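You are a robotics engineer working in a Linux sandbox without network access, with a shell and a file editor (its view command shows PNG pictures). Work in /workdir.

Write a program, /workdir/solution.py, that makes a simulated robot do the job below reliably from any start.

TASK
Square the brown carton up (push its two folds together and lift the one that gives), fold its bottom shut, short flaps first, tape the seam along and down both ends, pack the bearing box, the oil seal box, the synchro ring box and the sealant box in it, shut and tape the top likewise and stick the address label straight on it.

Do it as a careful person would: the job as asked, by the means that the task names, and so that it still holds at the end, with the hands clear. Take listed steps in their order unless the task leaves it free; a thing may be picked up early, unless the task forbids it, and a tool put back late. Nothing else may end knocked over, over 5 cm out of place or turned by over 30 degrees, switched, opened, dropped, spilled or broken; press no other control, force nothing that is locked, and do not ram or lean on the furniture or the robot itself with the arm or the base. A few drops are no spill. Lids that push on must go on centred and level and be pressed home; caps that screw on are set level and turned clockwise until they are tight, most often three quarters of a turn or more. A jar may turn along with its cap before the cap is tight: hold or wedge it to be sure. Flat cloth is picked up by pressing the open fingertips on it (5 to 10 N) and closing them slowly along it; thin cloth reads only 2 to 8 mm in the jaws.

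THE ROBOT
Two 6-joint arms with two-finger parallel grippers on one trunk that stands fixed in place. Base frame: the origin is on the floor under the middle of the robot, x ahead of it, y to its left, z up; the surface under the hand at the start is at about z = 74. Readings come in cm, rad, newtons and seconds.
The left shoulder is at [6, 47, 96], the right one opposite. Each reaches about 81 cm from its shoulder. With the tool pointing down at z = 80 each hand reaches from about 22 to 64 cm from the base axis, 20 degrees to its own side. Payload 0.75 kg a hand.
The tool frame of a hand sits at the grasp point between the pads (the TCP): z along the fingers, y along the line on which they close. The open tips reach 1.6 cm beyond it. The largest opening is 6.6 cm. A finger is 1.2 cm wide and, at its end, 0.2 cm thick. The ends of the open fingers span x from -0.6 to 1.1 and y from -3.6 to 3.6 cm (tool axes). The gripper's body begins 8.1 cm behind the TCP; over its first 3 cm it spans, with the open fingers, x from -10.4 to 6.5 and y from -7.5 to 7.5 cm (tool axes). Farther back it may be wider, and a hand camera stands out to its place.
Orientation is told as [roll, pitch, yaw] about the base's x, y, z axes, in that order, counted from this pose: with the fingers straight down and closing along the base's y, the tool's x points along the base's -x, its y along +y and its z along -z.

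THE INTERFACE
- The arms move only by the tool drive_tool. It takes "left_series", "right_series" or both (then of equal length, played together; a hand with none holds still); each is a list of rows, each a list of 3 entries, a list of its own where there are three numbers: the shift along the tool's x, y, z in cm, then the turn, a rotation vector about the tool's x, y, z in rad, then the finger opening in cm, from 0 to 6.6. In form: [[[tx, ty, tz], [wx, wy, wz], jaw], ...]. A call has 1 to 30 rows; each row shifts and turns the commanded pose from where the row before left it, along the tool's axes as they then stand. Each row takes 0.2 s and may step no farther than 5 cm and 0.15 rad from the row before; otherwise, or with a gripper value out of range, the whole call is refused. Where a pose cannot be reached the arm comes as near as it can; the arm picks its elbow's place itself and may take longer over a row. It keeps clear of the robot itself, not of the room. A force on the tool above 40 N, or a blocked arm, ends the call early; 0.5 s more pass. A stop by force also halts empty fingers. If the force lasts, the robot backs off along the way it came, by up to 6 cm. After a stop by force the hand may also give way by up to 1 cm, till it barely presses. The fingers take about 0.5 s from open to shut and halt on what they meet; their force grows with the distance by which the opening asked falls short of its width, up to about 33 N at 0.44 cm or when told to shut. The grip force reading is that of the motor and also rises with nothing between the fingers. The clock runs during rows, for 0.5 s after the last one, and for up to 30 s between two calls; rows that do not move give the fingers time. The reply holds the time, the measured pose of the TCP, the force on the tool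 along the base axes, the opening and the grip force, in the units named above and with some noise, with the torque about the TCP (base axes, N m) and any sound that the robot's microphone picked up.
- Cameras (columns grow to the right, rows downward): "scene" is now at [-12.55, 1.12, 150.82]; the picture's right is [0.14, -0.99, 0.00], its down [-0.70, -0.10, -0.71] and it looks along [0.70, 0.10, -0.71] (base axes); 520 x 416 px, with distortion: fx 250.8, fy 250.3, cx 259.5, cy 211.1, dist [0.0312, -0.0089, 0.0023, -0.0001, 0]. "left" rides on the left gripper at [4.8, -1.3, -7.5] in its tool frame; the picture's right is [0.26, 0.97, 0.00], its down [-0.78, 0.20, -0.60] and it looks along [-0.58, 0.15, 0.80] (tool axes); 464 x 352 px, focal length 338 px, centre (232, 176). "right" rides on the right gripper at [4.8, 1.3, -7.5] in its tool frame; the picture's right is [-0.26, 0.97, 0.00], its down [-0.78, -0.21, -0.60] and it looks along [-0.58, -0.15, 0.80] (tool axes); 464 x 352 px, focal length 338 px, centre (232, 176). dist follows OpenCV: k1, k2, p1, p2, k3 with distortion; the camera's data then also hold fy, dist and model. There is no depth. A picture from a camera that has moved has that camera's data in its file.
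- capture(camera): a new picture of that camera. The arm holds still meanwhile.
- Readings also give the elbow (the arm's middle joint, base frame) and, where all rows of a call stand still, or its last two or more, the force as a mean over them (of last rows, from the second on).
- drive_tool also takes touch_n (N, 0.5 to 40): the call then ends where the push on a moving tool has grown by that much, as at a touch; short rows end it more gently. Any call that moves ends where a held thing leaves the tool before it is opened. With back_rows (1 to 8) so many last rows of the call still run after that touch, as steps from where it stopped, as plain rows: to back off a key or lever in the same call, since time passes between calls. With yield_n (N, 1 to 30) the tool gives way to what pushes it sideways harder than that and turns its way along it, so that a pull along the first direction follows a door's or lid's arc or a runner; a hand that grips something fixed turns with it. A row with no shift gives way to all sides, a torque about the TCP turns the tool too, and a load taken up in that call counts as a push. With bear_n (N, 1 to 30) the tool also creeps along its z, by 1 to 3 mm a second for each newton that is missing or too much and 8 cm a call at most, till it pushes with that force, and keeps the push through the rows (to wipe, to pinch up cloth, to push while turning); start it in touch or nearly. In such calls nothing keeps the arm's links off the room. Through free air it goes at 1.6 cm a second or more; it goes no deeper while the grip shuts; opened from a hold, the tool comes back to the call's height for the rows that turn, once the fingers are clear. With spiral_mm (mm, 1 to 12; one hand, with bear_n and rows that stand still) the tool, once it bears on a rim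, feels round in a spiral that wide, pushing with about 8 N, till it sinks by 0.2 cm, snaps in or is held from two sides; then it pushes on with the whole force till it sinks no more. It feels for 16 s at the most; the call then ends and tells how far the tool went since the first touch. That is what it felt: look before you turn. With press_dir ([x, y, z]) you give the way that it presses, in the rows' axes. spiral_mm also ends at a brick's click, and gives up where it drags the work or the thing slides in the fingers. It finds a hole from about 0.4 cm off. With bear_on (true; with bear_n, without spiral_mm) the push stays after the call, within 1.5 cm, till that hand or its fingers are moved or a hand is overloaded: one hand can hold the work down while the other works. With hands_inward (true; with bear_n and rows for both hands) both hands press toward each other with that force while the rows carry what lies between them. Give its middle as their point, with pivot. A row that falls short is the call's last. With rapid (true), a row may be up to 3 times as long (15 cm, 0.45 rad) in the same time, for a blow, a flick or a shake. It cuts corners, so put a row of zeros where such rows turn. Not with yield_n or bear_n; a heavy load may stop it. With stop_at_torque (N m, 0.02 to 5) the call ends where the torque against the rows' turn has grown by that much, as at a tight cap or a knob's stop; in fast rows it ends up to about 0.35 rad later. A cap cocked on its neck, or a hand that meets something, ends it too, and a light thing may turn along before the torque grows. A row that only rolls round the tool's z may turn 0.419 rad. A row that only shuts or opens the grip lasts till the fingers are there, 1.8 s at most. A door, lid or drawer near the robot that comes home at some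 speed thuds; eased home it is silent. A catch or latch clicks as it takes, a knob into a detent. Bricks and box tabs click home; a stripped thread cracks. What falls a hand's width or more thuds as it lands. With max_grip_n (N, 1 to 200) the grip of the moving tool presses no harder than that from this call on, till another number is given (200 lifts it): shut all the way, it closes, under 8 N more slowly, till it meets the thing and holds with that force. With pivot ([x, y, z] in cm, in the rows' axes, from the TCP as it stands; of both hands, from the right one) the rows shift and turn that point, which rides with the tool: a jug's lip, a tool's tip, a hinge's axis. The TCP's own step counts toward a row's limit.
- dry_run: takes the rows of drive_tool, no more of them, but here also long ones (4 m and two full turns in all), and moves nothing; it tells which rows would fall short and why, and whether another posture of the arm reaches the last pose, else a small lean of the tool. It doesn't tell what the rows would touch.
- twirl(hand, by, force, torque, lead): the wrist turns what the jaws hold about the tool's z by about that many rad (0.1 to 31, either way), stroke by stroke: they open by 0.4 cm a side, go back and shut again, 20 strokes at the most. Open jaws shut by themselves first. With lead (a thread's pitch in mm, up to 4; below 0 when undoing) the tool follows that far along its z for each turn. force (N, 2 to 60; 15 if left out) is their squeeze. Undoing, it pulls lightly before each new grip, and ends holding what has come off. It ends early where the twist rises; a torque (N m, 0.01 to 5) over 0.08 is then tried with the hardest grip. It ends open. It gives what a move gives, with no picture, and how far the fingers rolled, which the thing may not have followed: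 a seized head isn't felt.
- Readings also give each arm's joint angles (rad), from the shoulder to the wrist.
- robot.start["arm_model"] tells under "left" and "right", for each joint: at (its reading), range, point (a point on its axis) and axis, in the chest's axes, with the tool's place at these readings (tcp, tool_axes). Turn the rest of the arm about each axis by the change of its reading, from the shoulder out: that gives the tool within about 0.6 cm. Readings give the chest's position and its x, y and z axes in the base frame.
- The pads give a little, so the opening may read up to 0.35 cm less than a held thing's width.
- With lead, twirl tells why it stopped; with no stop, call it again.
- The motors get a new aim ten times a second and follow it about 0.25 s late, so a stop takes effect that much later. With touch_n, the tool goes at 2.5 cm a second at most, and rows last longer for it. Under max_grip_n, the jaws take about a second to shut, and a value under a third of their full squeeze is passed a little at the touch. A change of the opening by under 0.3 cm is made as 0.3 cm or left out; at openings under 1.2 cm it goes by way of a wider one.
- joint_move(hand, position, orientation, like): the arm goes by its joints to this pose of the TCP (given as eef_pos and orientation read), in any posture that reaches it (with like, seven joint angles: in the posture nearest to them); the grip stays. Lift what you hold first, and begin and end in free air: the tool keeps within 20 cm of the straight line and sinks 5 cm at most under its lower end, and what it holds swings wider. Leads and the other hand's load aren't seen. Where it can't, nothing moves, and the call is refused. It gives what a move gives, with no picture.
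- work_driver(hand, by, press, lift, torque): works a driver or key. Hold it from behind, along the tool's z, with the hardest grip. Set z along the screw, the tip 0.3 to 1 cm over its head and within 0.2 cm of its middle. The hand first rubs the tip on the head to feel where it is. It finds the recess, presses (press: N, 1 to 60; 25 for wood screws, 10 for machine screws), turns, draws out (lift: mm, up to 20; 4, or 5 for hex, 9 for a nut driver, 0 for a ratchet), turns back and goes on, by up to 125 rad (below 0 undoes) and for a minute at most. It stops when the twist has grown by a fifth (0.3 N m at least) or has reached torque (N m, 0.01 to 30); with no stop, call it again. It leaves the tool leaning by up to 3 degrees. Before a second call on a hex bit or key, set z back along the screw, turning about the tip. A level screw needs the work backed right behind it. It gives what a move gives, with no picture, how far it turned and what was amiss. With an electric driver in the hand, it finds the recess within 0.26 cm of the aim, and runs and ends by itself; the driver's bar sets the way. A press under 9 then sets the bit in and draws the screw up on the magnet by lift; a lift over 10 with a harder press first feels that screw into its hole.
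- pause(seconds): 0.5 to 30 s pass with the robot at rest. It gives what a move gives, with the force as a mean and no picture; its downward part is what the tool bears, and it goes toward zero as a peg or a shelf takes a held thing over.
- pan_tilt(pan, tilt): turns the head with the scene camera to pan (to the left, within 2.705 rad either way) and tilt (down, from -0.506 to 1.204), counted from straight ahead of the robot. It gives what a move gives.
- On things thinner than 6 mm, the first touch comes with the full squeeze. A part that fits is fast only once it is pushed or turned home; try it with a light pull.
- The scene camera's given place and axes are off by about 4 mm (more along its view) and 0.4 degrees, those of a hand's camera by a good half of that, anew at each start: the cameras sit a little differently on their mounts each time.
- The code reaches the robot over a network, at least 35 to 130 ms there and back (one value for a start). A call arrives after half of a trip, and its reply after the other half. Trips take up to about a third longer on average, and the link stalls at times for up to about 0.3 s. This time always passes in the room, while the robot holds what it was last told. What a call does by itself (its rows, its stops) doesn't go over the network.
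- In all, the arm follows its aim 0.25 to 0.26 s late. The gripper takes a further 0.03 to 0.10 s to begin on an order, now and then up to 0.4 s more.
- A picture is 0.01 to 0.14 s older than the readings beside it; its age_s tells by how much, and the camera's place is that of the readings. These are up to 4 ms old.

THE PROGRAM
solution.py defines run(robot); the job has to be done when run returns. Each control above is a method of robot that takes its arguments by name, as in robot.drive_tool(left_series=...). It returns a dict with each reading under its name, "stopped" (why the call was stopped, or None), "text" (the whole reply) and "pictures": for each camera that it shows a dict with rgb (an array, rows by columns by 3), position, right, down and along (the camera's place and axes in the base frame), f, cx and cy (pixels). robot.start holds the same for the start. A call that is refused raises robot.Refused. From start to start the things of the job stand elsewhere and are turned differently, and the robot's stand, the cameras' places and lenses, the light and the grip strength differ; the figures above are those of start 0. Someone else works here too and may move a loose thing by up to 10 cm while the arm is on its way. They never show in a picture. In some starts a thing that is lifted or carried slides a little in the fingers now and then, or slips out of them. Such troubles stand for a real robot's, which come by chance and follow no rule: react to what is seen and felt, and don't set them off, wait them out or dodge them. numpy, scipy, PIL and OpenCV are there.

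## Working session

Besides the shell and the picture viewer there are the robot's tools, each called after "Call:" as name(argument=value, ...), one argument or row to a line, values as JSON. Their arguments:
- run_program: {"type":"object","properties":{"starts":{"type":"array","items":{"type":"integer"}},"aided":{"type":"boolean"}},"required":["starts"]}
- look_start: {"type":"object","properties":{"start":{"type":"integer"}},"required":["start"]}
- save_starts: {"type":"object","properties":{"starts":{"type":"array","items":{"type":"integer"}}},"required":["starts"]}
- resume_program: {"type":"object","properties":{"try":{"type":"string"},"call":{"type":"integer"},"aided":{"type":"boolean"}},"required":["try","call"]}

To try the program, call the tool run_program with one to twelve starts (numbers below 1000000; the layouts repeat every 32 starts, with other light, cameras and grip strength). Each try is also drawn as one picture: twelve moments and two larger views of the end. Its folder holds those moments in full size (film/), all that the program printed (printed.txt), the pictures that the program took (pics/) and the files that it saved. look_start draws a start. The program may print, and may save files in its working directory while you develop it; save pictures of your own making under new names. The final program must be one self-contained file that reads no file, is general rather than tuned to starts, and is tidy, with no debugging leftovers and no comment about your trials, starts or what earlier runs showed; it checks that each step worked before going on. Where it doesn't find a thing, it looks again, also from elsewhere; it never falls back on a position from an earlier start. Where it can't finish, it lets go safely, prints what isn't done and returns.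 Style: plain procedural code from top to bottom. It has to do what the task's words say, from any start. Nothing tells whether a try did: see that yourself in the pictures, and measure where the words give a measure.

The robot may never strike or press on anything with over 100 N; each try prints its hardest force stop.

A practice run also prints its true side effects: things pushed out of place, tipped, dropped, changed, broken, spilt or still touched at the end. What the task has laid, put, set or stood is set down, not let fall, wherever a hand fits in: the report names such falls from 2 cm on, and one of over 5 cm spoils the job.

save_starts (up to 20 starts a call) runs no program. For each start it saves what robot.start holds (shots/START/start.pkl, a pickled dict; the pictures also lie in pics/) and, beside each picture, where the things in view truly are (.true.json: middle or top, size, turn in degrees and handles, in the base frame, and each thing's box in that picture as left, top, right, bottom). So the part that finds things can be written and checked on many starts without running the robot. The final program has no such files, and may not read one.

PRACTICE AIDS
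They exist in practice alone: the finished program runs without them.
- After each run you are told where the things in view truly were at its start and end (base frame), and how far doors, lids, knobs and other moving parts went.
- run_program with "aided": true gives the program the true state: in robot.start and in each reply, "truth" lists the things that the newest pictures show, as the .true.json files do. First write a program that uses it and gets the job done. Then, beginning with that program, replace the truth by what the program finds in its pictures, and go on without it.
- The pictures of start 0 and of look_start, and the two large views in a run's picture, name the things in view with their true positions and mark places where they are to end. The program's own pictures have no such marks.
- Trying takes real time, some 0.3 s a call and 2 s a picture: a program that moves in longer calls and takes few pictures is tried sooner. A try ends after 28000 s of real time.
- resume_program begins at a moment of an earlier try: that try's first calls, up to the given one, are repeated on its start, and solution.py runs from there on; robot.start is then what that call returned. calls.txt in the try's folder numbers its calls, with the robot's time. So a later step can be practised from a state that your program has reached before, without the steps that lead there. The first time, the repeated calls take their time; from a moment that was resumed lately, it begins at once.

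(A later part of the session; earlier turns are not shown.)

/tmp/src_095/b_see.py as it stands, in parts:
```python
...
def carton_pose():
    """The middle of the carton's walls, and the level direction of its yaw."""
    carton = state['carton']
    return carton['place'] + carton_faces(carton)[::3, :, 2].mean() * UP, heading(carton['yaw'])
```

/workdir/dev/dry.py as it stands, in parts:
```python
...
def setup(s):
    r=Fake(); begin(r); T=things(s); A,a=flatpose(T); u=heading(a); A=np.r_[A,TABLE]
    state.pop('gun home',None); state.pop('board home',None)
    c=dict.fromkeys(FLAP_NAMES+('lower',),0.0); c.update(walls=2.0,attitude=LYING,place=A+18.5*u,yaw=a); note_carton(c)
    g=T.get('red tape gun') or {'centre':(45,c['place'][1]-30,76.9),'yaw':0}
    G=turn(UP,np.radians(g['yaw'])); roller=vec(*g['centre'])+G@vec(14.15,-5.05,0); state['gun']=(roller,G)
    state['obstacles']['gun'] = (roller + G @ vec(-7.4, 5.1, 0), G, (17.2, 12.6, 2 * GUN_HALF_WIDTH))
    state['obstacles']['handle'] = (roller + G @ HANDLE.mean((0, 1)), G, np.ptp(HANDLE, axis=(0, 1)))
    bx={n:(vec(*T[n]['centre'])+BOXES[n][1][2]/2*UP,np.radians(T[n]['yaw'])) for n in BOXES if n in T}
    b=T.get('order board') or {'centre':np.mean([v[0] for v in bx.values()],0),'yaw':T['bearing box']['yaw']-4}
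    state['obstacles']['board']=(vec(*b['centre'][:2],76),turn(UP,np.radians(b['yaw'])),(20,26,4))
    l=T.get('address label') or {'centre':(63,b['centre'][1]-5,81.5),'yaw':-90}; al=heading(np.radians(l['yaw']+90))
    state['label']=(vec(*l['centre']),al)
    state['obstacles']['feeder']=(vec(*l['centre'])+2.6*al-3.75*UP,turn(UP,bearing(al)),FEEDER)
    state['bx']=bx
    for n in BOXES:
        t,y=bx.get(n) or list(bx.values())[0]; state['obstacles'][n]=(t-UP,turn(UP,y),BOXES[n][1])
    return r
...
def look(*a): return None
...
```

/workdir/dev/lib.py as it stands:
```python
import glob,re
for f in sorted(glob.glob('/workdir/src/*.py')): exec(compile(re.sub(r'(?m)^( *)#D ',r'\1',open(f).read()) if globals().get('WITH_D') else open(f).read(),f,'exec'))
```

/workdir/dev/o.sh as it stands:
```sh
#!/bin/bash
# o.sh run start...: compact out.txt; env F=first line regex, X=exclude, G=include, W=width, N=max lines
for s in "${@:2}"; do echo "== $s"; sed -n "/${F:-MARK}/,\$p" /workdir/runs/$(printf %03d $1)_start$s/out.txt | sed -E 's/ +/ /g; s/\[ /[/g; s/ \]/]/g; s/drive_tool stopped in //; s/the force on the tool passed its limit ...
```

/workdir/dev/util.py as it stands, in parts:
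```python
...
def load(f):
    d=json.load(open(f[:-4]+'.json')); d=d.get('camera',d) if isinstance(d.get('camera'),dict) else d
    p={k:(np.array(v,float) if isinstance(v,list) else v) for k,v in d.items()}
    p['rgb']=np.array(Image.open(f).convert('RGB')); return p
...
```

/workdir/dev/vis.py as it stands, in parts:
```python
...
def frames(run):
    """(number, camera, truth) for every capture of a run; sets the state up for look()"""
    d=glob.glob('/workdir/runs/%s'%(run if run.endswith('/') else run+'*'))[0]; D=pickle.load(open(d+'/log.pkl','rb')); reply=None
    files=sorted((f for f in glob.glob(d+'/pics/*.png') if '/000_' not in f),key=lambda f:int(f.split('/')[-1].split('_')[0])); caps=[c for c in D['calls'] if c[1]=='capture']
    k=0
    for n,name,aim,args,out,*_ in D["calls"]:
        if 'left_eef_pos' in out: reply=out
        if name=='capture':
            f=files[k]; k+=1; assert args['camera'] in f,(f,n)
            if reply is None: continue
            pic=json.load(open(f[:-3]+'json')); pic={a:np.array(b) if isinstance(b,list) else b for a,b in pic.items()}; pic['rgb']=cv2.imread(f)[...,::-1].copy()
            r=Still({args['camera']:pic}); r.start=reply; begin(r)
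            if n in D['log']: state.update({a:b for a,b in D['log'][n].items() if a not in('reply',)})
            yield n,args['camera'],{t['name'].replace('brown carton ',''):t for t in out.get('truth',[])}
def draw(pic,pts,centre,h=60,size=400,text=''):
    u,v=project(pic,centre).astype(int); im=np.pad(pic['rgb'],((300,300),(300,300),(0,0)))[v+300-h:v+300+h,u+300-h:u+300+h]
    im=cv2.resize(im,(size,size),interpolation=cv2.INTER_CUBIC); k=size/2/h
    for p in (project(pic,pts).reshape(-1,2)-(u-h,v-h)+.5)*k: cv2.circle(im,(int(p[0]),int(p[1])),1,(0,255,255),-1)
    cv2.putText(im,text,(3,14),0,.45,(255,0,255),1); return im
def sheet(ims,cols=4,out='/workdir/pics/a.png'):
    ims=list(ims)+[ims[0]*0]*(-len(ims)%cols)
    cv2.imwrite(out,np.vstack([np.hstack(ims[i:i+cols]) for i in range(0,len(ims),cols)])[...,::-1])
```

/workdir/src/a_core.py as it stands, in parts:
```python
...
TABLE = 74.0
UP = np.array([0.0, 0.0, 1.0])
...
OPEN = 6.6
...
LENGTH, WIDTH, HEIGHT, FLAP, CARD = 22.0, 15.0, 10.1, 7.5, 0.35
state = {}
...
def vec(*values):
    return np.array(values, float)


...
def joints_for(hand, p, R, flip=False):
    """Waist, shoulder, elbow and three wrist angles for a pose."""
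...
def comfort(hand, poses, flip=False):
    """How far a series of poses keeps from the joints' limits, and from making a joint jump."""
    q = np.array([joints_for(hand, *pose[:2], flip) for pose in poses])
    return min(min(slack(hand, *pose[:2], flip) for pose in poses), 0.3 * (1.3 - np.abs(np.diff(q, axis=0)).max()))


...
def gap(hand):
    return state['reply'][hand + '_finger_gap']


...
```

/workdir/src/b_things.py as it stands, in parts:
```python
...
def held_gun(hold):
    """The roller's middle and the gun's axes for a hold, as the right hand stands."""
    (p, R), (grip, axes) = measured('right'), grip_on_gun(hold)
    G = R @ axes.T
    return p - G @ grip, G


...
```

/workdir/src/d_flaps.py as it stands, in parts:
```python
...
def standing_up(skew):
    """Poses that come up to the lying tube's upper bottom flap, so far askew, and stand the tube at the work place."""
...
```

```bash
cd /workdir && sed -n 60,246p src/c_open.py; grep -h -B2 "^skew" runs/09[457]_start*/out.txt | grep -v MARK | grep -v '^--' | sed -E 's/ +/ /g' | paste - - | cut -c1-40,85-140 | sed -E 's/^#[0-9]+ SAW//' | awk '{print $0}' | sort -k12 | head -50
```

```text
    carton = state['carton']
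    u, angle = heading(carton['yaw']), np.radians(carton['walls'])
    return carton['place'] - (LENGTH + WIDTH * np.cos(angle)) / 2 * u + aside * np.cross(UP, u), u, angle


def tube_corner(A, u, angle):
    return A + (LENGTH + WIDTH * np.cos(angle)) * u + (CARD + WIDTH * np.sin(angle)) * UP


def expect_tube(shift, degrees):
    A, u, _ = tube_pose()
    expect_carton(place=level(A + tube_corner(A, u, np.radians(degrees))) / 2 + shift * u + TABLE * UP, walls=degrees)


def backstop(point, u, tilt=0.33):
    """The left hand, shut, with the front edge of its tips over a point; it leans aside where its reach needs that."""
    poses = [tip_at(point - 0.6 * u, turn(u, lean) @ tilted(u, tilt + lean / 5), 0.0) for lean in np.arange(0, 0.5, 0.05)]
    return next((pose for pose in poses if slack('left', *pose[:2]) > 0.05), poses[-1])


def hook(point, u, tilt=0.3, finger=1):
    """The right hand, open along the tube, with its outer (1) or inner (-1) fingertip at a point."""
    R = frame(-UP * np.cos(tilt) - u * np.sin(tilt), -u)
    return tip_at(point + finger * HOOK / 2 * R[:, 1], R, HOOK)


def best_room():
    """The shift and turn of the flat carton, and the line to push along, that leave both hands most room at the folds.
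    An arm is firm enough only close to its shoulder, or where the push points nearly at it."""
    middle, span = state['carton']['place'], LENGTH + WIDTH
    shifts = np.array([(x, y, 0) for x in np.arange(-14, 13.0) for y in np.arange(-14, 15.0)])
    from_shoulder = lambda hand, points: np.linalg.norm(level(points - SHOULDER[hand]), axis=1)
    ways = []
    for swing in np.arange(0, 0.6, 0.11):
        u, v, _ = turn(UP, state['carton']['yaw'] + swing).T
        rim = shifts[:, None] + [middle + a * span * u + b * 12.6 * v for a in np.linspace(-0.5, 0.5, 9) for b in np.linspace(-1, 1, 7)]
        free = np.min([plan_distance(rim, *NEIGHBOURS).min(1) + 0.5, rim[..., 0].min(1) - 18.5, 70 - rim[..., 0].max(1),
                       rim[..., 0].mean(1) - 35], 0)
        for aside in (0.0, -3.5, 3.5):
            fold = middle + shifts - span / 2 * u + aside * v
            giving = np.abs((fold - SHOULDER['left']) @ v) * from_shoulder('left', fold) / 750
            room = np.min([free, 3.9 - giving, 59.5 - from_shoulder('left', fold - 7 * u - 4 * v),
                           0.4 * (47 - from_shoulder('right', fold + span * u)),
                           plan_distance(fold - 2 * u, *NEIGHBOURS), plan_distance(fold + (span + 5) * u, 'gun', 'handle')], 0)
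            effort = 0.03 * np.linalg.norm(shifts, axis=1) + 0.4 * (shifts.any(1) | (swing > 0)) + 0.4 * swing + 0.03 * abs(aside)
            merit = np.minimum(room, 2.0) - effort
            ways.append((merit.max(), swing, aside, merit.argmax()))
    _, swing, aside, index = max(ways)
    #D print('room %.1f (%.1f as it lies)' % (max(ways)[0], max(w[0] for w in ways[:3])), shifts[index][:2], 'swing', round(swing, 2), 'aside', aside)
    return shifts[index], swing, aside


def make_room():
    """Slide the flat carton, with the right fingertips on it, to where it is best opened; returns the line to push along.
    It follows their turn only while it slides, so a short slide makes a detour."""
    for _ in range(3):
        shift, swing, aside = best_room()
        if np.linalg.norm(shift) < 1.1 and swing == 0:
            break
        middle, u = state['carton']['place'], tube_pose()[1]
        p, R = tip_at(middle + 2.5 * u + 1.2 * UP, frame(-UP, -u))
        R = max((turn(UP, angle) @ R for angle in (0, np.pi / 2, -np.pi / 2)), key=lambda R: slack('right', p, R))
        travel('right', (p + 6 * UP, R, OPEN))
        p = p + (feel_table('right', (p, R)) - 0.6) * UP
        path = [shift + 2.5 * (turn(UP, swing) @ u - u)]
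        if np.linalg.norm(shift) < 18 * swing:
            nearer, farther = min(shift[0], 0) - 4.5, max(shift[0], 0) + 4.5
            path.insert(0, vec(nearer if middle[0] + nearer > 34 else farther, shift[1] / 2, 0))
        path[-1] = path[-1] + 1.2 * unit(path[-1] - sum(path[:-1]))
        move(4, right=[(p + step, turn(UP, swing * (i + 1) / len(path)) @ R) for i, step in enumerate(path)])
        #D brief('dragged by %s %.0f' % (shift, np.degrees(swing)), 'right'); rep('', 'right')
        restart('right', measured('right'))
        move(right=shifted('right', 8 * UP))
        expect_carton(place=middle + shift, yaw=bearing(u) + swing)
        see_carton(HANDS)
    return aside


def hook_tip():
    return tip('right') - HOOK / 2 * measured('right')[1][:, 1]


def squeeze(C, u, height):
    """Push the folds together, with the edge of each fingertip as high as its crease, and lift the right fold.
    The left arm, which gives way round its shoulder, leans against the push. Tells whether the walls have parted,
    which brings the folds closer."""
    up = height + 0.3
    for _ in range(6):
        move(5, right=[hook(C + out * u + up * UP, u) for out in (2.2, -0.9)])
        miss = (hook_tip() - C)[2] - height
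        #D print('   touch', ((hook_tip() - C) @ u).round(2), ((hook_tip() - C)[2]).round(2))
        if abs(miss) < 0.09:
            break
        up -= 0.85 * miss
    spans, backing, resting = [], tip('left'), state['goal']['left']
    around = np.cross(UP, backing - SHOULDER['left']) / 62
    for lift, push, brace in ((0.0, 3.5, 2.5), (1.0, 5.0, 4.2), (2.5, 5.0, 4.2), (4.5, 5.0, 4.2), (7.8, 4.5, 3.5)):
        poses = dict(left=(resting[0] + min(brace * abs(around @ u), 3.8) * np.sign(around @ u) * around, resting[1]),
                     right=hook(C + ((hook_tip() - C) @ u - push) * u + (up + lift) * UP, u))
        if move(3, **poses):
            move(3, **poses)
        spans.append(np.linalg.norm(hook_tip() - tip('left')))
        #D brief('  lift %.1f span %.2f left %.1f/%.1f' % (lift, spans[-1], (tip('left') - backing) @ u, (tip('left') - backing) @ np.cross(UP, u)))
        if spans[0] < LENGTH + WIDTH - 2 or spans[0] - spans[-1] > 1 + 0.3 * lift or (backing - tip('left')) @ u > 3:
            return False
    return spans[-2] - spans[-1] > 0.35


def pry(A, aside, height, tilt):
    """Bear down with the left hand behind fold A, and squeeze the flat carton with the right at a height."""
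    _, u, _ = tube_pose()
    C = level(tube_corner(*tube_pose(aside))) + TABLE * UP
    C = C + feel_table('right', hook(C + 1.5 * u, u)) * UP
    move(6, left=backstop(A - 0.35 * UP, u, tilt))
    press_down('left', 1.3)
    if squeeze(C, u, height):
        return True
    for hand in HANDS:
        restart(hand, measured(hand))
    move(6, left=[shifted('left', 1.5 * UP - 0.5 * u), shifted('left', 8 * UP - 2 * u)],
         right=[shifted('right', 0.8 * UP + 1.5 * u), shifted('right', 8 * UP + 2 * u)])
    return False


def raise_tube(A, u, degrees):
    """Swing the walls on past upright, the left hand backing fold A and shoving the tube clear of the board."""
    shove = max(s for s in np.arange(0, 13.0) if s == 0 or slack('left', *backstop(A + (s + 2.4) * u, u, 0.5)[:2]) > 0.03)
    #D print('shove', shove)
    for least, push, share in ((42, 3, 0), (55, 1.5, 0), (58, 1, 0.5), (64, 0.5, 1), (77, 0.5, 1), (90, 0.5, 1), (102, 0.5, 1)):
        angle, fold = np.radians(max(least, degrees)), A + shove * share * u
        high = least > 50
        on_wall = fold + 2.5 * high * (np.cos(angle) * u + np.sin(angle) * UP) + 0.6 * u
        poses = dict(left=backstop(on_wall, u, np.interp(least, (42, 55, 77), (0.33, 0.55, 0.85))),
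                     right=hook(tube_corner(level(fold) + TABLE * UP, u, angle) - push * u - 0.6 * UP, u))
        if move(6, **poses):
            move(4, **poses)
        correct('right', [u], 0.5)
        correct('left', [] if high else [UP], 0.5)
        #D brief('raise %.0f' % least, *HANDS)
    expect_tube((tip('left') - tube_pose()[0]) @ u + 1.2, 105)
    see_carton(walls=(2, 135))
    need(state['carton']['walls'] > 90, 'the carton does not rise')


def crease_tube(aside):
    """Press the tube over to its stop, so that it springs back square."""
    A, u, angle = tube_pose(aside)
    on_top = lambda a, depth, tilt=-0.12: hook(tube_corner(A, u, a) - (HOOK + 0.3) * u + (CARD - depth) * UP, u, tilt, -1)
    move(4, right=on_top(angle + 0.1, 0.8, 0.15))
    #D brief('pressed', *HANDS)
    withdraw('left', *(up * UP - back * u for up, back in ((3.5, 4), (15, 16), (24, 24))))
    move(6, right=[on_top(a, 0.8) for a in np.linspace(angle + 0.1, np.radians(130), 4)[1:]])
    for degrees in (133, 136, 139, 142):
        height = tip('right')[2]
        stopped = move(6, right=on_top(np.radians(degrees), 0.8))
        #D brief('over %d' % degrees, 'right')
        if stopped or height - tip('right')[2] < 0.2 and degrees > 133:
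            break
    move(6, right=[on_top(a, d) for a, d in zip(np.radians([130, 120, 110, 100, 92]), (0.6, 0.5, 0.3, 0, -0.5))])
    move(8, right=shifted('right', 7 * UP))
    #D brief('free')
    expect_tube(3.0, 86)


def square_up():
    for height, tilt in ((0.83, 0.3), (0.74, 0.36), (0.92, 0.27), (0.8, 0.42), (0.66, 0.3)):
        see_carton(HANDS, walls=(2, 110))
        flat = state['carton']['walls'] < 12
        aside = make_room() if flat else 0.0
        A, u, angle = tube_pose(aside)
        C = tube_corner(A, u, angle)
        travel('left', backstop(A - 0.9 * u + 6 * UP, u, tilt))
        travel('right', hook(C + 1.5 * u + 5 * UP, u))
        confirm_carton()
        A = A - 0.6 * u + feel_table('left', backstop(A - 0.9 * u, u, tilt)) * UP
        if not flat:
            steer('right', [hook(C + 1.5 * u - depth * UP, u) for depth in (0.0, 0.8)])
        if not flat or pry(A, aside, height, tilt):
            break
        for hand in HANDS:
            park(hand)
    else:
        raise Again('the folds do not part')
    raise_tube(A + (tip('left') - A) @ u * u + 0.6 * u, u, np.degrees(angle))
    crease_tube(aside)
    see_carton(HANDS, walls=(2, 110))
    need(state['carton']['walls'] > 70, 'the carton springs back')
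skew 0.2 0.19	
skew 0.4 0.0	Once more, as the right armng moved
skew 0.4 0.0	#66 SAW [ 42.6 -20.6] yaw -] yaw -80 up -0/-0 th 87 
skew 0 0.16	#66 SAW [ 43.9 -24.9] yaw -8 yaw -81 up -0/-0 th 83 
 [ 41. -17.5] yaw -75 share 0.49 /0 th 88 	skew 0 0.16
 [ 40. -25.5] yaw -82 share 0.46 /0 th 82 	skew 0 0.17
 [ 39.2 -24.7] yaw -82 share 0.4 0/-0 th 82 	skew 0 0.18
 [ 39.3 -22. ] yaw -81 share 0.46-0/-0 th 86 	skew 0 0.18
 [ 41.7 -23. ] yaw -82 share 0.41-0/-0 th 91 	skew 0 0.18
 [ 43. -25.3] yaw -84 share 0.49 0/0 th 88 	skew 0 0.18
 [ 39. -22.] yaw -82 share 0.47 w-0 th 89 	skew 0 0.19
 [ 38. -16.6] yaw -88 share 0.47 /-0 th 89 	skew 0 0.24
 [ 40.7 -27.9] yaw -62 share 0.47-0/0 th 89 	skew 0.4 0.1
 [ 42.2 -21.9] yaw -62 share 0.46-0/0 th 88 	skew 0.2 0.11
 [ 43.1 -24.3] yaw -66 share 0.410/-0 th 89 	skew 0.2 0.13
 [ 42.7 -24.7] yaw -68 share 0.4-0/-0 th 91 	skew 0.2 0.14
 [ 37.5 -29.1] yaw -77 share 0.52-0/0 th 88 	skew 0.2 0.15
 [ 39.1 -28.2] yaw -83 share 0.450/-0 th 82 	skew 0 0.15
 [ 43.8 -21.3] yaw -64 share 0.420/0 th 84 	skew 0.4 0.16
 [ 44.5 -24.2] yaw -70 share 0.37-0/-0 th 90 	skew 0.2 0.16
 [ 37.1 -27.8] yaw -78 share 0.40/0 th 86 	skew 0.2 0.17
 [ 37.3 -16.6] yaw -74 share 0.50-0/0 th 88 	skew 0 0.17
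 [ 37.6 -28.6] yaw -79 share 0.44-0/0 th 89 	skew 0.2 0.17
 [ 39.3 -30.9] yaw -83 share 0.500/0 th 88 	skew 0.2 0.17
 [ 39.8 -25.6] yaw -82 share 0.470/-0 th 82 	skew 0 0.17
 [ 41.4 -29.8] yaw -75 share 0.45-0/-0 th 88 	skew 0.4 0.17
 [ 41.9 -24.5] yaw -82 share 0.440/0 th 87 	skew 0 0.17
 [ 42.3 -20.9] yaw -82 share 0.410/-0 th 82 	skew 0 0.18
 [ 38.6 -25.5] yaw -85 share 0.43-0/0 th 91 	skew 0 0.2
 [ 39.3 -24.8] yaw -86 share 0.43-0/0 th 88 	skew 0 0.2
 [ 41.8 -23.9] yaw -86 share 0.50-0/-0 th 84 	skew 0 0.2
 [ 43.4 -23.9] yaw -79 share 0.360/0 th 81 	skew 0.2 0.2
 [ 46.6 -24.1] yaw -79 share 0.44-0/-0 th 87 	skew 0.2 0.2
 [ 37.2 -27. ] yaw -77 share 0.48-0/0 th 87 	skew 0.2 0.17
 [ 40.2 -29.4] yaw -82 share 0.4 0/0 th 82 	skew 0.2 0.17
 [ 37.8 -19.2] yaw -88 share 0.490/0 th 81 	skew 0 0.22
 [ 39.6 -18.5] yaw -91 share 0.43-0/0 th 90 	skew 0 0.24
 [ 41. -24.1] yaw -50 share 0.48 -0 th 83 	skew 0.4 0.0
 [ 41. -24.] yaw -50 share 0.45 w0 th 83 	skew 0.4 0.0
Once more, as the right arm has no way oSAW [ 41. -24.1] yaw -51 share 0.48 walls 82 | c [ 41. -
Once more, as the right arm has no way oSAW [ 41. -24.] yaw -50 share 0.47 walls 82 | c [ 41. -2
```

```bash
cd /workdir && F="2 squar" W=170 dev/o.sh 97 123 | head -28; cat > /tmp/t36.py <<'E'
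exec(open('/workdir/dev/vis.py').read())
D=pickle.load(open('/workdir/runs/097_start123/log.pkl','rb'))
state.update(D['log'][67]); state['reply']=[c for c in D['calls'] if c[0]==66][0][4]
for skew in (0, -0.2, 0.2, -0.4, 0.4, -0.6,0.6):
    r=standing_up(skew); print(skew, comfort('right',r,True).round(2), np.array([joints_for('right',*p,True) for p in r])[:,3:].T.round(1).tolist())
for yaw in (-45,-51,-58,-65):
  for x,y in ((37,-17),(37,-24),(37,-30),(41,-17),(41,-24),(41,-30),(45,-24)):
    state['carton'].update(place=vec(x,y,TABLE),yaw=np.radians(yaw))
    print(yaw,x,y,[max((round(comfort('right',standing_up(s),fl),2),s) for s in (0,-.2,.2,-.4,.4,-.6,.6)) for fl in (False,True)])
E
python3 /tmp/t36.py
```

```text
== 123
MARK 2 squaring the carton up call 8 t 5 cpu 2
#9 SAW [43.2 -19.6] yaw -55 0.46 walls 2 | c [42.8 -19.6 74.7] yaw -54 th 2 
room 0.8 (0.8 as it lies) [-2 -5] swing 0.0 aside -3.5
#17 dragged by [-2 -5 0] 0 c [40.9 -24.3 74.6] yaw -54 th 2 r [42.7 -26.5 75.3]
#17 r tip [42.7 -26.5 75.3] miss [0.4 1.3 0.6] [1 -2 -1] trim [0.2 0.1 0.2] F [9 9 11] gap 6.6 q [0.5 0.5 1.8 -0 0.7 -0.1]
#19 SAW [40.9 -25.3] yaw -54 0.43 | c [40.4 -25.2 74.6] yaw -53 th 2 
room 1.3 (1.3 as it lies) [0 0] swing 0.0 aside -3.5
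#24 SAW [40.6 -25.4] yaw -53 0.44 | c [40.4 -25.2 74.6] yaw -53 th 2 
#38 STOP row 3 (left hand):  40 N 
#38 OUT OF REACH ["left row 3 (row 3: the arm would meet the robot's body; short by 0."]
 touch -0.47 0.49
 touch -0.4 0.8
#43 lift 0.0 span 37.00 left 0.0/-0.0 c [40.1 -25.6 74.8] yaw -55 th 3 
#44 lift 1.0 span 36.93 left 0.0/-0.0 c [40 -25.5 75.5] yaw -55 th 8 
#45 lift 2.5 span 36.79 left 0.0/-0.0 c [39.9 -25.4 76.2] yaw -55 th 14 
#46 lift 4.5 span 36.48 left 0.0/-0.0 c [39.8 -25.2 77.2] yaw -55 th 22 
#47 lift 7.8 span 35.58 left 0.0/-0.0 c [39.4 -24.5 78.7] yaw -55 th 35 
shove 3.0
#48 raise 42 c [39.3 -24.2 79.1] yaw -54 th 39 l [26.6 -12.2 74.2] r [45 -37.8 84.5]
#49 STOP row 2 (left hand):  40 N 
#50 raise 55 c [39.3 -24.1 80.3] yaw -55 up -1/0 th 52 l [27.5 -12.7 74.4] r [44.1 -36.8 86.8]
#51 raise 58 c [39.7 -24.7 81.5] yaw -52 up -4/-0 th 61 l [27.7 -14.4 75.8] r [44.8 -36.7 87.6]
#52 raise 64 c [39.9 -25.6 82.4] yaw -50 up -8/0 th 69 l [28.1 -16.2 76.9] r [45.2 -36.9 88.3]
#53 raise 77 c [39.8 -24.6 82.5] yaw -52 up -5/-0 th 79 l [29.3 -15.7 75.6] r [43.7 -35.1 89.6]
#54 raise 90 c [38.9 -21.9 83.2] yaw -53 up -7/-0 th 102 l [30.1 -14.9 76.5] r [41 -30.5 90.2]
#55 raise 102 c [38.5 -21.3 83.3] yaw -53 up -8/0 th 109 l [29.5 -14.3 76.8] r [40.1 -29.2 90]
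#56 SAW [39.8 -22.3] yaw -54 0.31 walls 95 | c [38.5 -21.3 83.3] yaw -53 up -8/0 th 109 
0 -1.36 [[-0.8, -0.4, -0.8, -2.6, -3.0, -3.1, -3.1, -3.1, -3.1, -3.1, -3.1, -3.1, -3.1, -3.1], [-1.2, -1.2, -0.4, -0.3, -0.7, -1.0, -1.3, -1.6, -1.6, -1.5, -1.5, -1.4, -1.4, -1.4], [-1.5, -1.5, -1.0, 1.0, 1.4, 1.5, 1.5, 1.5, 1.9, 2.3, 2.7, -3.1, -2.6, -2.5]]
-0.2 -1.46 [[-1.3, -0.9, -1.3, -2.1, -2.6, -2.8, -2.9, -2.9, -2.9, -3.0, -3.1, 3.1, 3.0, 3.0], [-1.3, -1.2, -0.7, -0.6, -0.8, -1.0, -1.3, -1.6, -1.5, -1.3, -1.2, -1.1, -1.2, -1.2], [-1.3, -1.4, -0.6, 0.4, 1.0, 1.2, 1.4, 1.5, 1.8, 2.2, 2.7, -3.1, -2.5, -2.4]]
0.2 -1.47 [[0.2, 0.1, 0.5, 2.4, 2.8, 2.9, 2.9, 2.9, 3.0, 3.0, 3.1, -3.1, -3.0, -3.0], [-1.2, -1.3, -0.4, -0.3, -0.7, -1.0, -1.3, -1.6, -1.7, -1.7, -1.7, -1.7, -1.6, -1.6], [-1.6, -1.6, -2.0, 2.2, 1.9, 1.7, 1.7, 1.6, 2.0, 2.4, 2.8, -3.1, -2.6, -2.6]]
-0.4 -1.42 [[-1.6, -1.3, -1.5, -2.0, -2.4, -2.6, -2.7, -2.7, -2.7, -2.8, -2.9, 3.1, 2.8, 2.8], [-1.3, -1.3, -0.9, -0.8, -0.9, -1.1, -1.4, -1.7, -1.4, -1.2, -1.0, -0.9, -1.0, -1.0], [-1.2, -1.3, -0.5, 0.2, 0.7, 1.0, 1.3, 1.4, 1.7, 2.1, 2.6, -3.0, -2.3, -2.3]]
0.4 -1.45 [[1.0, 0.6, 1.1, 2.0, 2.4, 2.6, 2.7, 2.7, 2.8, 2.9, 3.0, -3.1, -3.0, -2.9], [-1.3, -1.3, -0.6, -0.6, -0.8, -1.1, -1.3, -1.6, -1.8, -2.0, -2.0, -1.9, -1.8, -1.9], [-1.7, -1.7, -2.5, 2.8, 2.2, 2.0, 1.8, 1.7, 2.0, 2.4, 2.8, -3.1, -2.6, -2.6]]
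-0.6 -1.34 [[-1.8, -1.5, -1.7, -2.0, -2.2, -2.4, -2.5, -2.6, -2.5, -2.5, -2.7, 3.1, 2.6, 2.6], [-1.4, -1.3, -1.1, -1.1, -1.1, -1.3, -1.5, -1.7, -1.4, -1.0, -0.7, -0.6, -0.8, -0.9], [-1.1, -1.1, -0.5, 0.1, 0.5, 0.9, 1.2, 1.4, 1.6, 1.9, 2.4, -3.0, -2.1, -2.0]]
0.6 -1.41 [[1.4, 1.0, 1.4, 1.9, 2.2, 2.4, 2.5, 2.6, 2.6, 2.7, 2.9, -3.1, -2.9, -2.8], [-1.3, -1.3, -0.9, -0.9, -1.0, -1.2, -1.4, -1.7, -2.0, -2.2, -2.3, -2.2, -2.0, -2.1], [-1.9, -1.8, -2.6, 3.0, 2.5, 2.2, 1.9, 1.7, 2.0, 2.3, 2.7, -3.1, -2.6, -2.5]]
-45 37 -17 [(0.11, 0.4), (-1.34, -0.6)]
-45 37 -24 [(-0.11, 0.4), (-1.34, -0.6)]
-45 37 -30 [(-0.13, 0.6), (-1.34, -0.6)]
-45 41 -17 [(0.08, 0.4), (-1.34, -0.6)]
-45 41 -24 [(-0.06, 0.4), (-1.34, -0.6)]
-45 41 -30 [(-0.13, 0.6), (-1.34, -0.6)]
-45 45 -24 [(-0.07, 0.4), (-1.34, -0.6)]
-51 37 -17 [(0.16, 0.4), (-1.34, -0.6)]
-51 37 -24 [(0.01, 0.4), (-1.34, -0.6)]
-51 37 -30 [(-0.12, 0.6), (-1.34, -0.6)]
-51 41 -17 [(0.14, 0.4), (-1.34, -0.6)]
-51 41 -24 [(0.02, 0.4), (-1.34, -0.6)]
-51 41 -30 [(-0.12, 0.6), (-1.34, -0.6)]
-51 45 -24 [(0.06, 0.4), (-1.34, -0.6)]
-58 37 -17 [(0.17, 0.4), (-1.34, -0.6)]
-58 37 -24 [(0.14, 0.4), (-1.34, -0.6)]
-58 37 -30 [(-0.04, 0.4), (-1.34, -0.6)]
-58 41 -17 [(0.17, 0.4), (-1.34, -0.6)]
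-58 41 -24 [(0.14, 0.4), (-1.34, -0.6)]
-58 41 -30 [(-0.06, 0.4), (-1.34, -0.6)]
-58 45 -24 [(0.13, 0.4), (-1.34, -0.6)]
-65 37 -17 [(0.18, 0.4), (-1.34, -0.6)]
-65 37 -24 [(0.17, 0.4), (-1.34, -0.6)]
-65 37 -30 [(0.1, 0.4), (-1.34, -0.6)]
-65 41 -17 [(0.18, 0.4), (-1.34, -0.6)]
-65 41 -24 [(0.17, 0.4), (-1.34, -0.6)]
-65 41 -30 [(0.08, 0.4), (-1.34, -0.6)]
-65 45 -24 [(0.18, 0.4), (-1.34, -0.6)]
```

```bash
cd /workdir && F="5 shut" W=210 G="beside|wall |on nom|roller|over|tape seam|far tail|Once|Stopped|hold \[|STOP|held" dev/o.sh 97 112 | head -70
```

```text
== 112
#218 held c [40.4 -13.1 86.6] yaw -176 th 90 bB90 fB90 fT-6 lB90 rB90 l [36.3 -14.5 92.2]
hold [19.98 -0.18 1] 0.31 bias [-1.46 0.06 0.27]
#239 hover nom [15 -14.4 -2.6] true [15.4 -13.3 -1.8] tz 1.7 2.2 [40.4 -13.2 86.6] yaw -176 
#243 beside nom [12.6 -0.2 -6.2] true [13.1 0.7 -5.5] tz 3.2 2.2 [40.4 -13.2 86.6] yaw -176 13,-5
#252 wall nom [9 -0 -4.6] true [12.8 0.6 -3.5] tz 3.0 2.46 [40.4 -13.3 86.6] yaw -176 12,-5 12,-5 11,-5 10,-5 10,-5 9,-5 9,-5 8,-5 7,-5
#255 on nom [7.2 0.5 -0.5] true [11.5 1.1 0.5] tz 2.8 2.49 [40.4 -13.3 86.6] yaw -176 7,-3 7,-2+ 7,-1+
roller error 0.5
#259 over nom [9 -0.3 2.1] true [9.4 0.7 2.6] tz 2.9 2.17 [40.4 -13.3 86.6] yaw -176 8,0 12,1 10,2
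tape seam 0.96 near 1.00
far tail 0.57
Once more, as the tape does not reach down the far end
hold [18.54 0.05 1.75] 0.29 bias [-0.11 0 -1.2]
#356 hover nom [14.4 -13.4 -1.8] true [14.9 -13.2 -2.4] tz 1.8 2.2 [40.4 -12 86.6] yaw -176 
#360 beside nom [12.6 -0 -6.1] true [13.1 0.2 -6.7] tz 2.9 2.2 [40.4 -12 86.6] yaw -176 13,-5
#371 wall nom [8.9 -0.1 -4.5] true [12.8 0.3 -4.8] tz 2.9 2.46 [40.3 -11.9 86.6] yaw -176 12,-5 12,-5 11,-5 10,-5 10,-5 9,-5 9,-5 8,-5 7,-5
#374 on nom [7.9 0.3 -1.2] true [12.1 0.7 -1.6] tz 3.4 2.46 [40.3 -12 86.6] yaw -176 7,-3 7,-2 7,-1+
roller error 0.6
#378 over nom [8.7 0.2 2] true [9.2 1.3 1] tz 2.7 2.17 [40.3 -12 86.6] yaw -176 8,0 12,1 10,2+
tape seam 1.00 near 1.00
far tail 0.57
Once more, as the tape does not reach down the far end
hold [18.52 -0.01 1.65] 0.30 bias [-0.42 0.11 -2.59]
#462 hover nom [14.6 -12 -2] true [15 -11.4 -2.4] tz 1.7 2.2 [40.3 -12 86.6] yaw -176 
#466 beside nom [12.8 -0.1 -5.9] true [13.3 0.2 -6.4] tz 3.0 2.2 [40.3 -12 86.6] yaw -176 13,-5
#474 wall nom [9.2 -0 -4.4] true [12.9 0.3 -4.7] tz 2.8 2.44 [40.3 -12 86.6] yaw -176 12,-5 12,-5 11,-5 10,-5 10,-5 9,-5 9,-5 8,-5
#477 on nom [8.5 0.3 -1.1] true [12.1 0.4 -1.4] tz 3.4 2.41 [40.3 -12 86.6] yaw -176 8,-3 8,-2 8,-1
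roller error 0.5
#481 over nom [8.8 -0.1 2.1] true [9.4 0.6 1.3] tz 2.9 2.17 [40.3 -12 86.6] yaw -176 8,0 12,1 10,2+
tape seam 1.00 near 1.00
far tail 0.57
Once more, as the tape does not reach down the far end
hold [18.51 0.06 1.64] 0.29 bias [0.03 0.21 -0.65]
#574 hover nom [14.3 -13.2 -2.1] true [14.8 -13 -2.7] tz 1.9 2.2 [40.3 -12.1 86.6] yaw -176 
#578 beside nom [12.5 -0.1 -6.4] true [13.1 0.2 -6.9] tz 3.4 2.2 [40.3 -12.1 86.6] yaw -176 13,-5
#587 wall nom [8.7 -0.1 -4.5] true [12.9 0.4 -4.7] tz 2.9 2.49 [40.3 -12.1 86.6] yaw -176 12,-5 12,-5 11,-5 10,-5 10,-5 9,-5 9,-5 8,-5 7,-5
#590 on nom [7.9 0.4 -0.9] true [12.2 0.5 -1.2] tz 3.2 2.49 [40.3 -12.1 86.6] yaw -176 7,-3 7,-2 7,-1
roller error 0.5
#594 over nom [8.7 0.1 2] true [9.2 1.2 1] tz 3.0 2.17 [40.3 -12.1 86.6] yaw -176 8,0 12,1 10,2
tape seam 1.00 near 1.00
far tail 0.57
Stopped, as the tape does not reach down the far end 
```

```bash
cd /workdir && cat > /tmp/t37.py <<'E'
exec(open('/workdir/dev/vis.py').read())
import re
ims=[]
for run in sys.argv[1:]:
  txt=open('/workdir/runs/%s/out.txt'%run).read()
  for n,cam,T in frames(run+'/'):
    if cam=='right' and state.get('carton',{}).get('right',0)>80 and state['jaw']['right']==OPEN:
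        pic=look(cam); middle,f=carton_pose(); top=middle+(HEIGHT/2+CARD)*UP
        tail=top+(LENGTH/2+CARD)*f-np.linspace(0,6,7)[:,None]*UP
        ims.append(draw(pic,tail,tail[3],150,330,run[-3:]+' '+str(n)))
sheet(ims,4)
E
python3 /tmp/t37.py 097_start112 097_start113 097_start115 097_start118 097_start121; for s in 103 104 113 115 118 121 125 126; do G="wall nom|on nom|far tail|tape seam" W=130 dev/o.sh 97 $s | sed -E 's/tz.*yaw -?[0-9]+//; s/nom \[[^]]*\]//' | paste -s -d' ' | cut -c1-520; done
```

```text
== 103 #220 wall  true [12.9 -0.4 -5.3]  12,-5+ #223 on  true [12.8 0.7 -1.2]  11,-3+ 11,-2 11,-1+ tape seam 1.00 near 1.00 far tail 1.00 #724 wall  true [12.6 -0.1 -5.1]  12,-5+SNAP #727 on  true [12.8 0.8 -1.4]  11,-3 11,-2 11,-1+ tape seam 1.00 near 1.00 far tail 1.00
== 104 #214 wall  true [12.7 -0.9 -4.1]  12,-5 12,-5 11,-5 10,-5 10,-5 9,-5+ #217 on  true [12.5 -0.3 -0.8]  8,-3 8,-2+ 8,-1 tape seam 1.00 near 1.00 far tail 1.00
== 113 #235 wall  true [12.9 0.2 -4.7]  12,-5 12,-5 11,-5 10,-5 10,-5+ #238 on  true [12.8 0.6 -1.3]  9,-3+ 9,-2 9,-1+ tape seam 1.00 near 1.00 far tail 1.00 #780 wall  true [13 -0.6 -5]  12,-5 12,-5 11,-5 10,-5 10,-5 9,-5+ #783 on  true [13 -0 -1.6]  9,-3+ 9,-2 9,-1+ tape seam 1.00 near 1.00 far tail 1.00
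== 115 #255 wall  true [12.6 -0.7 -4.5]  12,-5 12,-5 11,-5 10,-5 10,-5+ #258 on  true [12.5 -0.1 -1.3]  9,-3 9,-2 9,-1+ tape seam 1.00 near 1.00 far tail 1.00 #772 wall  true [12.9 -0.1 -4.7]  12,-5 12,-5 11,-5 10,-5 10,-5 9,-5+ #775 on  true [12.6 0.6 -1.7]  8,-3+ 8,-2 8,-1+ tape seam 1.00 near 1.00 far tail 1.00
== 118 #226 wall  true [12.6 0.4 -4.7]  12,-5 12,-5 11,-5 10,-5+ #229 on  true [12.5 0.7 -1.4]  10,-3+ 10,-2 10,-1+ tape seam 1.00 near 1.00 far tail 1.00 #755 wall  true [13 -0.2 -4.8]  12,-5 12,-5 11,-5+ #758 on  true [12.8 0.2 -1.9]  10,-3 10,-2 10,-1+ tape seam 1.00 near 1.00 far tail 1.00
== 121 #277 wall  true [13.1 0.3 -4.8]  12,-5 12,-5 11,-5 10,-5 10,-5 9,-5 9,-5 8,-5 #280 on  true [12.6 0.5 -1.5]  8,-3 8,-2 8,-1+ tape seam 1.00 near 0.00 #389 wall  true [12.9 0.1 -4.5]  12,-5 12,-5 11,-5 10,-5 10,-5 9,-5 9,-5 8,-5 #392 on  true [12.6 0.4 -1.1]  8,-3 8,-2+ 8,-1 tape seam 1.00 near 1.00 far tail 1.00 #903 wall  true [13 0.2 -4.2]  12,-5 12,-5 11,-5 10,-5 10,-5 9,-5 9,-5 8,-5 #906 on  true [12.5 0.4 -0.9]  8,-3 8,-2+ 8,-1 tape seam 1.00 near 1.00 far tail 1.00
== 125 #234 wall  true [12.9 0.4 -4.8]  12,-5 12,-5 11,-5 10,-5 10,-5 9,-5+ #237 on  true [12.9 0.5 -1.4]  9,-3+ 9,-2 9,-1 tape seam 1.00 near 1.00 far tail 1.00 #786 wall  true [12.7 0.4 -4.8]  12,-5 12,-5 11,-5 10,-5 10,-5 9,-5+ #789 on  true [12.8 1 -1.4]  9,-3+ 9,-2 9,-1+ tape seam 1.00 near 1.00 far tail 1.00
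== 126 #253 wall  true [12.6 -0.3 -4.4]  12,-5 12,-5 11,-5 10,-5+ #256 on  true [12.5 0.3 -1]  10,-3 10,-2 10,-1+ tape seam 1.00 near 1.00 far tail 1.00
```

View /workdir/pics/a.png

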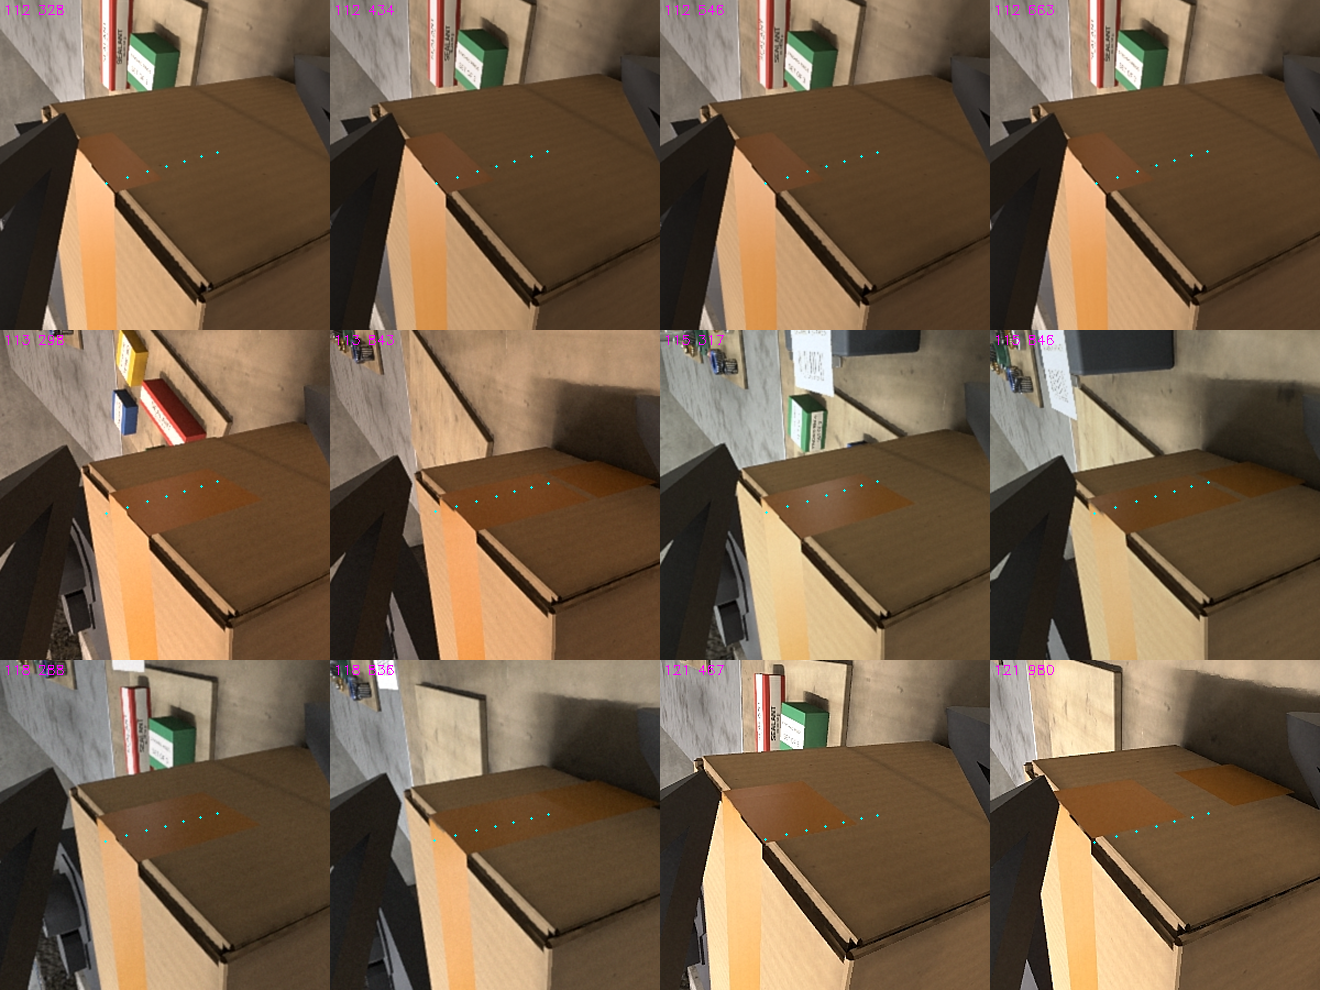

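```bash
cd /workdir && cat > /tmp/t38.py <<'E'
exec(open('/workdir/dev/vis.py').read())
import re
for run in sys.argv[1:]:
  for d in sorted(glob.glob('/workdir/runs/%s_start*'%run)):
    try: D=pickle.load(open(d+'/log.pkl','rb'))
    except Exception: continue
    calls={c[0]:c for c in D['calls']}; txt=open(d+'/out.txt').read()
    for m,m2 in list(zip(re.finditer(r'#(\d+) beside',txt),re.finditer(r'#(\d+) wall nom',txt)))[:2]:
        a,b=int(m.group(1)),int(m2.group(1)); row=[]
        state.update(D['log'][a]); mid,f=carton_pose()
        for k in range(a,b+1):
            o=calls[k][4]
            if 'left_eef_pos' not in o: continue
            state['reply']=o; T={t['name']:t for t in o.get('truth',[])}; t=T.get('red tape gun')
            dd=vec(*t['centre'])-vec(*t['handles'][0]); lean=np.degrees(np.arctan2(dd@f,-dd[2]))-10.3
            ro,G=held_gun(state['hold']); nl=np.degrees(np.arctan2(G[:,0]@f,-G[2,0]))
            side=np.degrees(np.arctan2(dd@np.cross(UP,f),-dd[2]))
            row.append('%.2f/%.0f%s'%(gap('right'),lean,'+'*('rip' in o['text'])))
        print(d[-12:].replace('start',''),'grip %.0f nom %.0f side %.0f roll-tilt %.0f'%(o['right_grasp_force'],nl,side,np.degrees(np.arcsin(G[2,2]))),' '.join(row[:1]+row[-5:]))
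E
python3 /tmp/t38.py 095 097
```

```text
/095_67 grip 33 nom 9 side 2 roll-tilt 0 2.18/7 2.18/7 2.18/8 2.18/9 2.18/10 2.18/10+
/095_67 grip 32 nom 8 side 0 roll-tilt -0 2.18/6 2.18/6 2.18/8 2.18/8 2.18/9 2.18/9+
/095_68 grip 27 nom 8 side 1 roll-tilt 0 2.18/10 2.18/12 2.18/12 2.18/13 2.18/14 2.22/15+
/095_68 grip 28 nom 8 side 1 roll-tilt 0 2.18/9 2.18/12 2.18/13 2.18/14 2.18/14 2.22/15+
/095_70 grip 33 nom 8 side 1 roll-tilt 0 2.17/5 2.17/5 2.17/7 2.17/8 2.18/9+
/095_70 grip 33 nom 8 side 3 roll-tilt -0 2.17/4 2.17/4 2.17/6 2.17/7 2.18/8 2.21/9+
/095_71 grip 20 nom 7 side 2 roll-tilt -0 2.23/8 2.23/8 2.30/12 2.32/13 2.39/15 2.44/16+
/095_71 grip 20 nom 7 side 6 roll-tilt -0 2.23/8 2.28/11 2.34/13 2.39/15 2.45/17 2.49/18
/095_72 grip 33 nom 8 side -1 roll-tilt -0 2.18/9 2.18/10 2.18/11 2.18/12 2.18/13 2.20/13+
/095_74 grip 33 nom 9 side 0 roll-tilt -0 2.16/6 2.16/6 2.16/9 2.16/10 2.16/11 2.18/12+
/095_74 grip 33 nom 9 side -1 roll-tilt -0 2.18/8 2.18/8 2.18/9 2.18/11 2.18/12+
/095_75 grip 33 nom 9 side 1 roll-tilt -0 2.17/6 2.17/6 2.17/7 2.17/9 2.17/10+
/095_75 grip 33 nom 9 side 0 roll-tilt -0 2.17/6 2.17/6 2.17/7 2.17/9 2.20/10+
/095_78 grip 32 nom 8 side 1 roll-tilt 0 2.16/5 2.16/8 2.16/9 2.16/9 2.16/10 2.18/11+
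/095_78 grip 32 nom 9 side 1 roll-tilt -0 2.16/6 2.16/6 2.16/8 2.16/9 2.16/9 2.18/10+
/095_79 grip 34 nom 8 side 1 roll-tilt 0 2.18/6 2.18/7 2.18/9 2.18/11 2.18/12 2.22/12+
/095_79 grip 33 nom 8 side 2 roll-tilt -0 2.18/7 2.18/7 2.18/9 2.18/10 2.18/11 2.18/11+
/095_88 grip 32 nom 9 side 2 roll-tilt 0 2.18/6 2.18/6 2.18/7+
/095_88 grip 32 nom 8 side 2 roll-tilt 0 2.18/5 2.18/5 2.18/7+
/095_90 grip 33 nom 7 side -2 roll-tilt -0 2.16/12 2.21/17 2.24/18 2.27/19 2.35/21 2.41/23
097_103 grip 33 nom 8 side 1 roll-tilt 0 2.18/7 2.18/7 2.21/10+
097_103 grip 33 nom 9 side 1 roll-tilt 0 2.18/9+ 2.18/9+ 2.21/9+
097_104 grip 33 nom 9 side -1 roll-tilt 0 2.18/8 2.18/11 2.18/11 2.18/12 2.18/13 2.21/13+
097_112 grip 23 nom 7 side 1 roll-tilt -0 2.20/9 2.26/15 2.32/18 2.35/19 2.38/22 2.46/23
097_112 grip 23 nom 7 side 1 roll-tilt -0 2.20/9 2.29/17 2.29/17 2.35/19 2.41/22 2.46/23
097_113 grip 29 nom 8 side 3 roll-tilt -0 2.17/5 2.17/7 2.17/8 2.17/9 2.20/10 2.20/11+
097_113 grip 29 nom 7 side 0 roll-tilt -0 2.17/6 2.17/8 2.17/10 2.17/10 2.24/12 2.27/13+
097_115 grip 29 nom 8 side 1 roll-tilt -0 2.16/6 2.16/8 2.16/9 2.16/10 2.20/11 2.20/12+
097_115 grip 28 nom 8 side 1 roll-tilt -0 2.16/6 2.16/9 2.16/9 2.20/10 2.20/11 2.23/13+
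097_118 grip 33 nom 8 side 2 roll-tilt -0 2.16/5 2.16/5 2.16/6 2.16/8 2.16/8 2.20/9+
097_118 grip 33 nom 8 side 1 roll-tilt 0 2.16/5 2.16/5 2.16/7 2.16/8 2.20/9+
097_121 grip 25 nom 7 side 0 roll-tilt 0 2.17/9 2.21/14 2.25/15 2.29/17 2.35/18 2.40/21
097_121 grip 25 nom 7 side 0 roll-tilt -0 2.17/9 2.20/13 2.24/15 2.30/17 2.36/19 2.42/21
097_125 grip 27 nom 7 side 2 roll-tilt -0 2.18/4 2.18/7 2.18/8 2.21/9 2.28/12 2.31/13+
097_125 grip 27 nom 7 side 3 roll-tilt 0 2.18/4 2.18/8 2.18/8 2.21/9 2.28/11 2.31/13+
097_126 grip 25 nom 8 side -0 roll-tilt -0 2.18/7 2.18/7 2.18/9 2.18/11 2.18/11 2.24/12+
```

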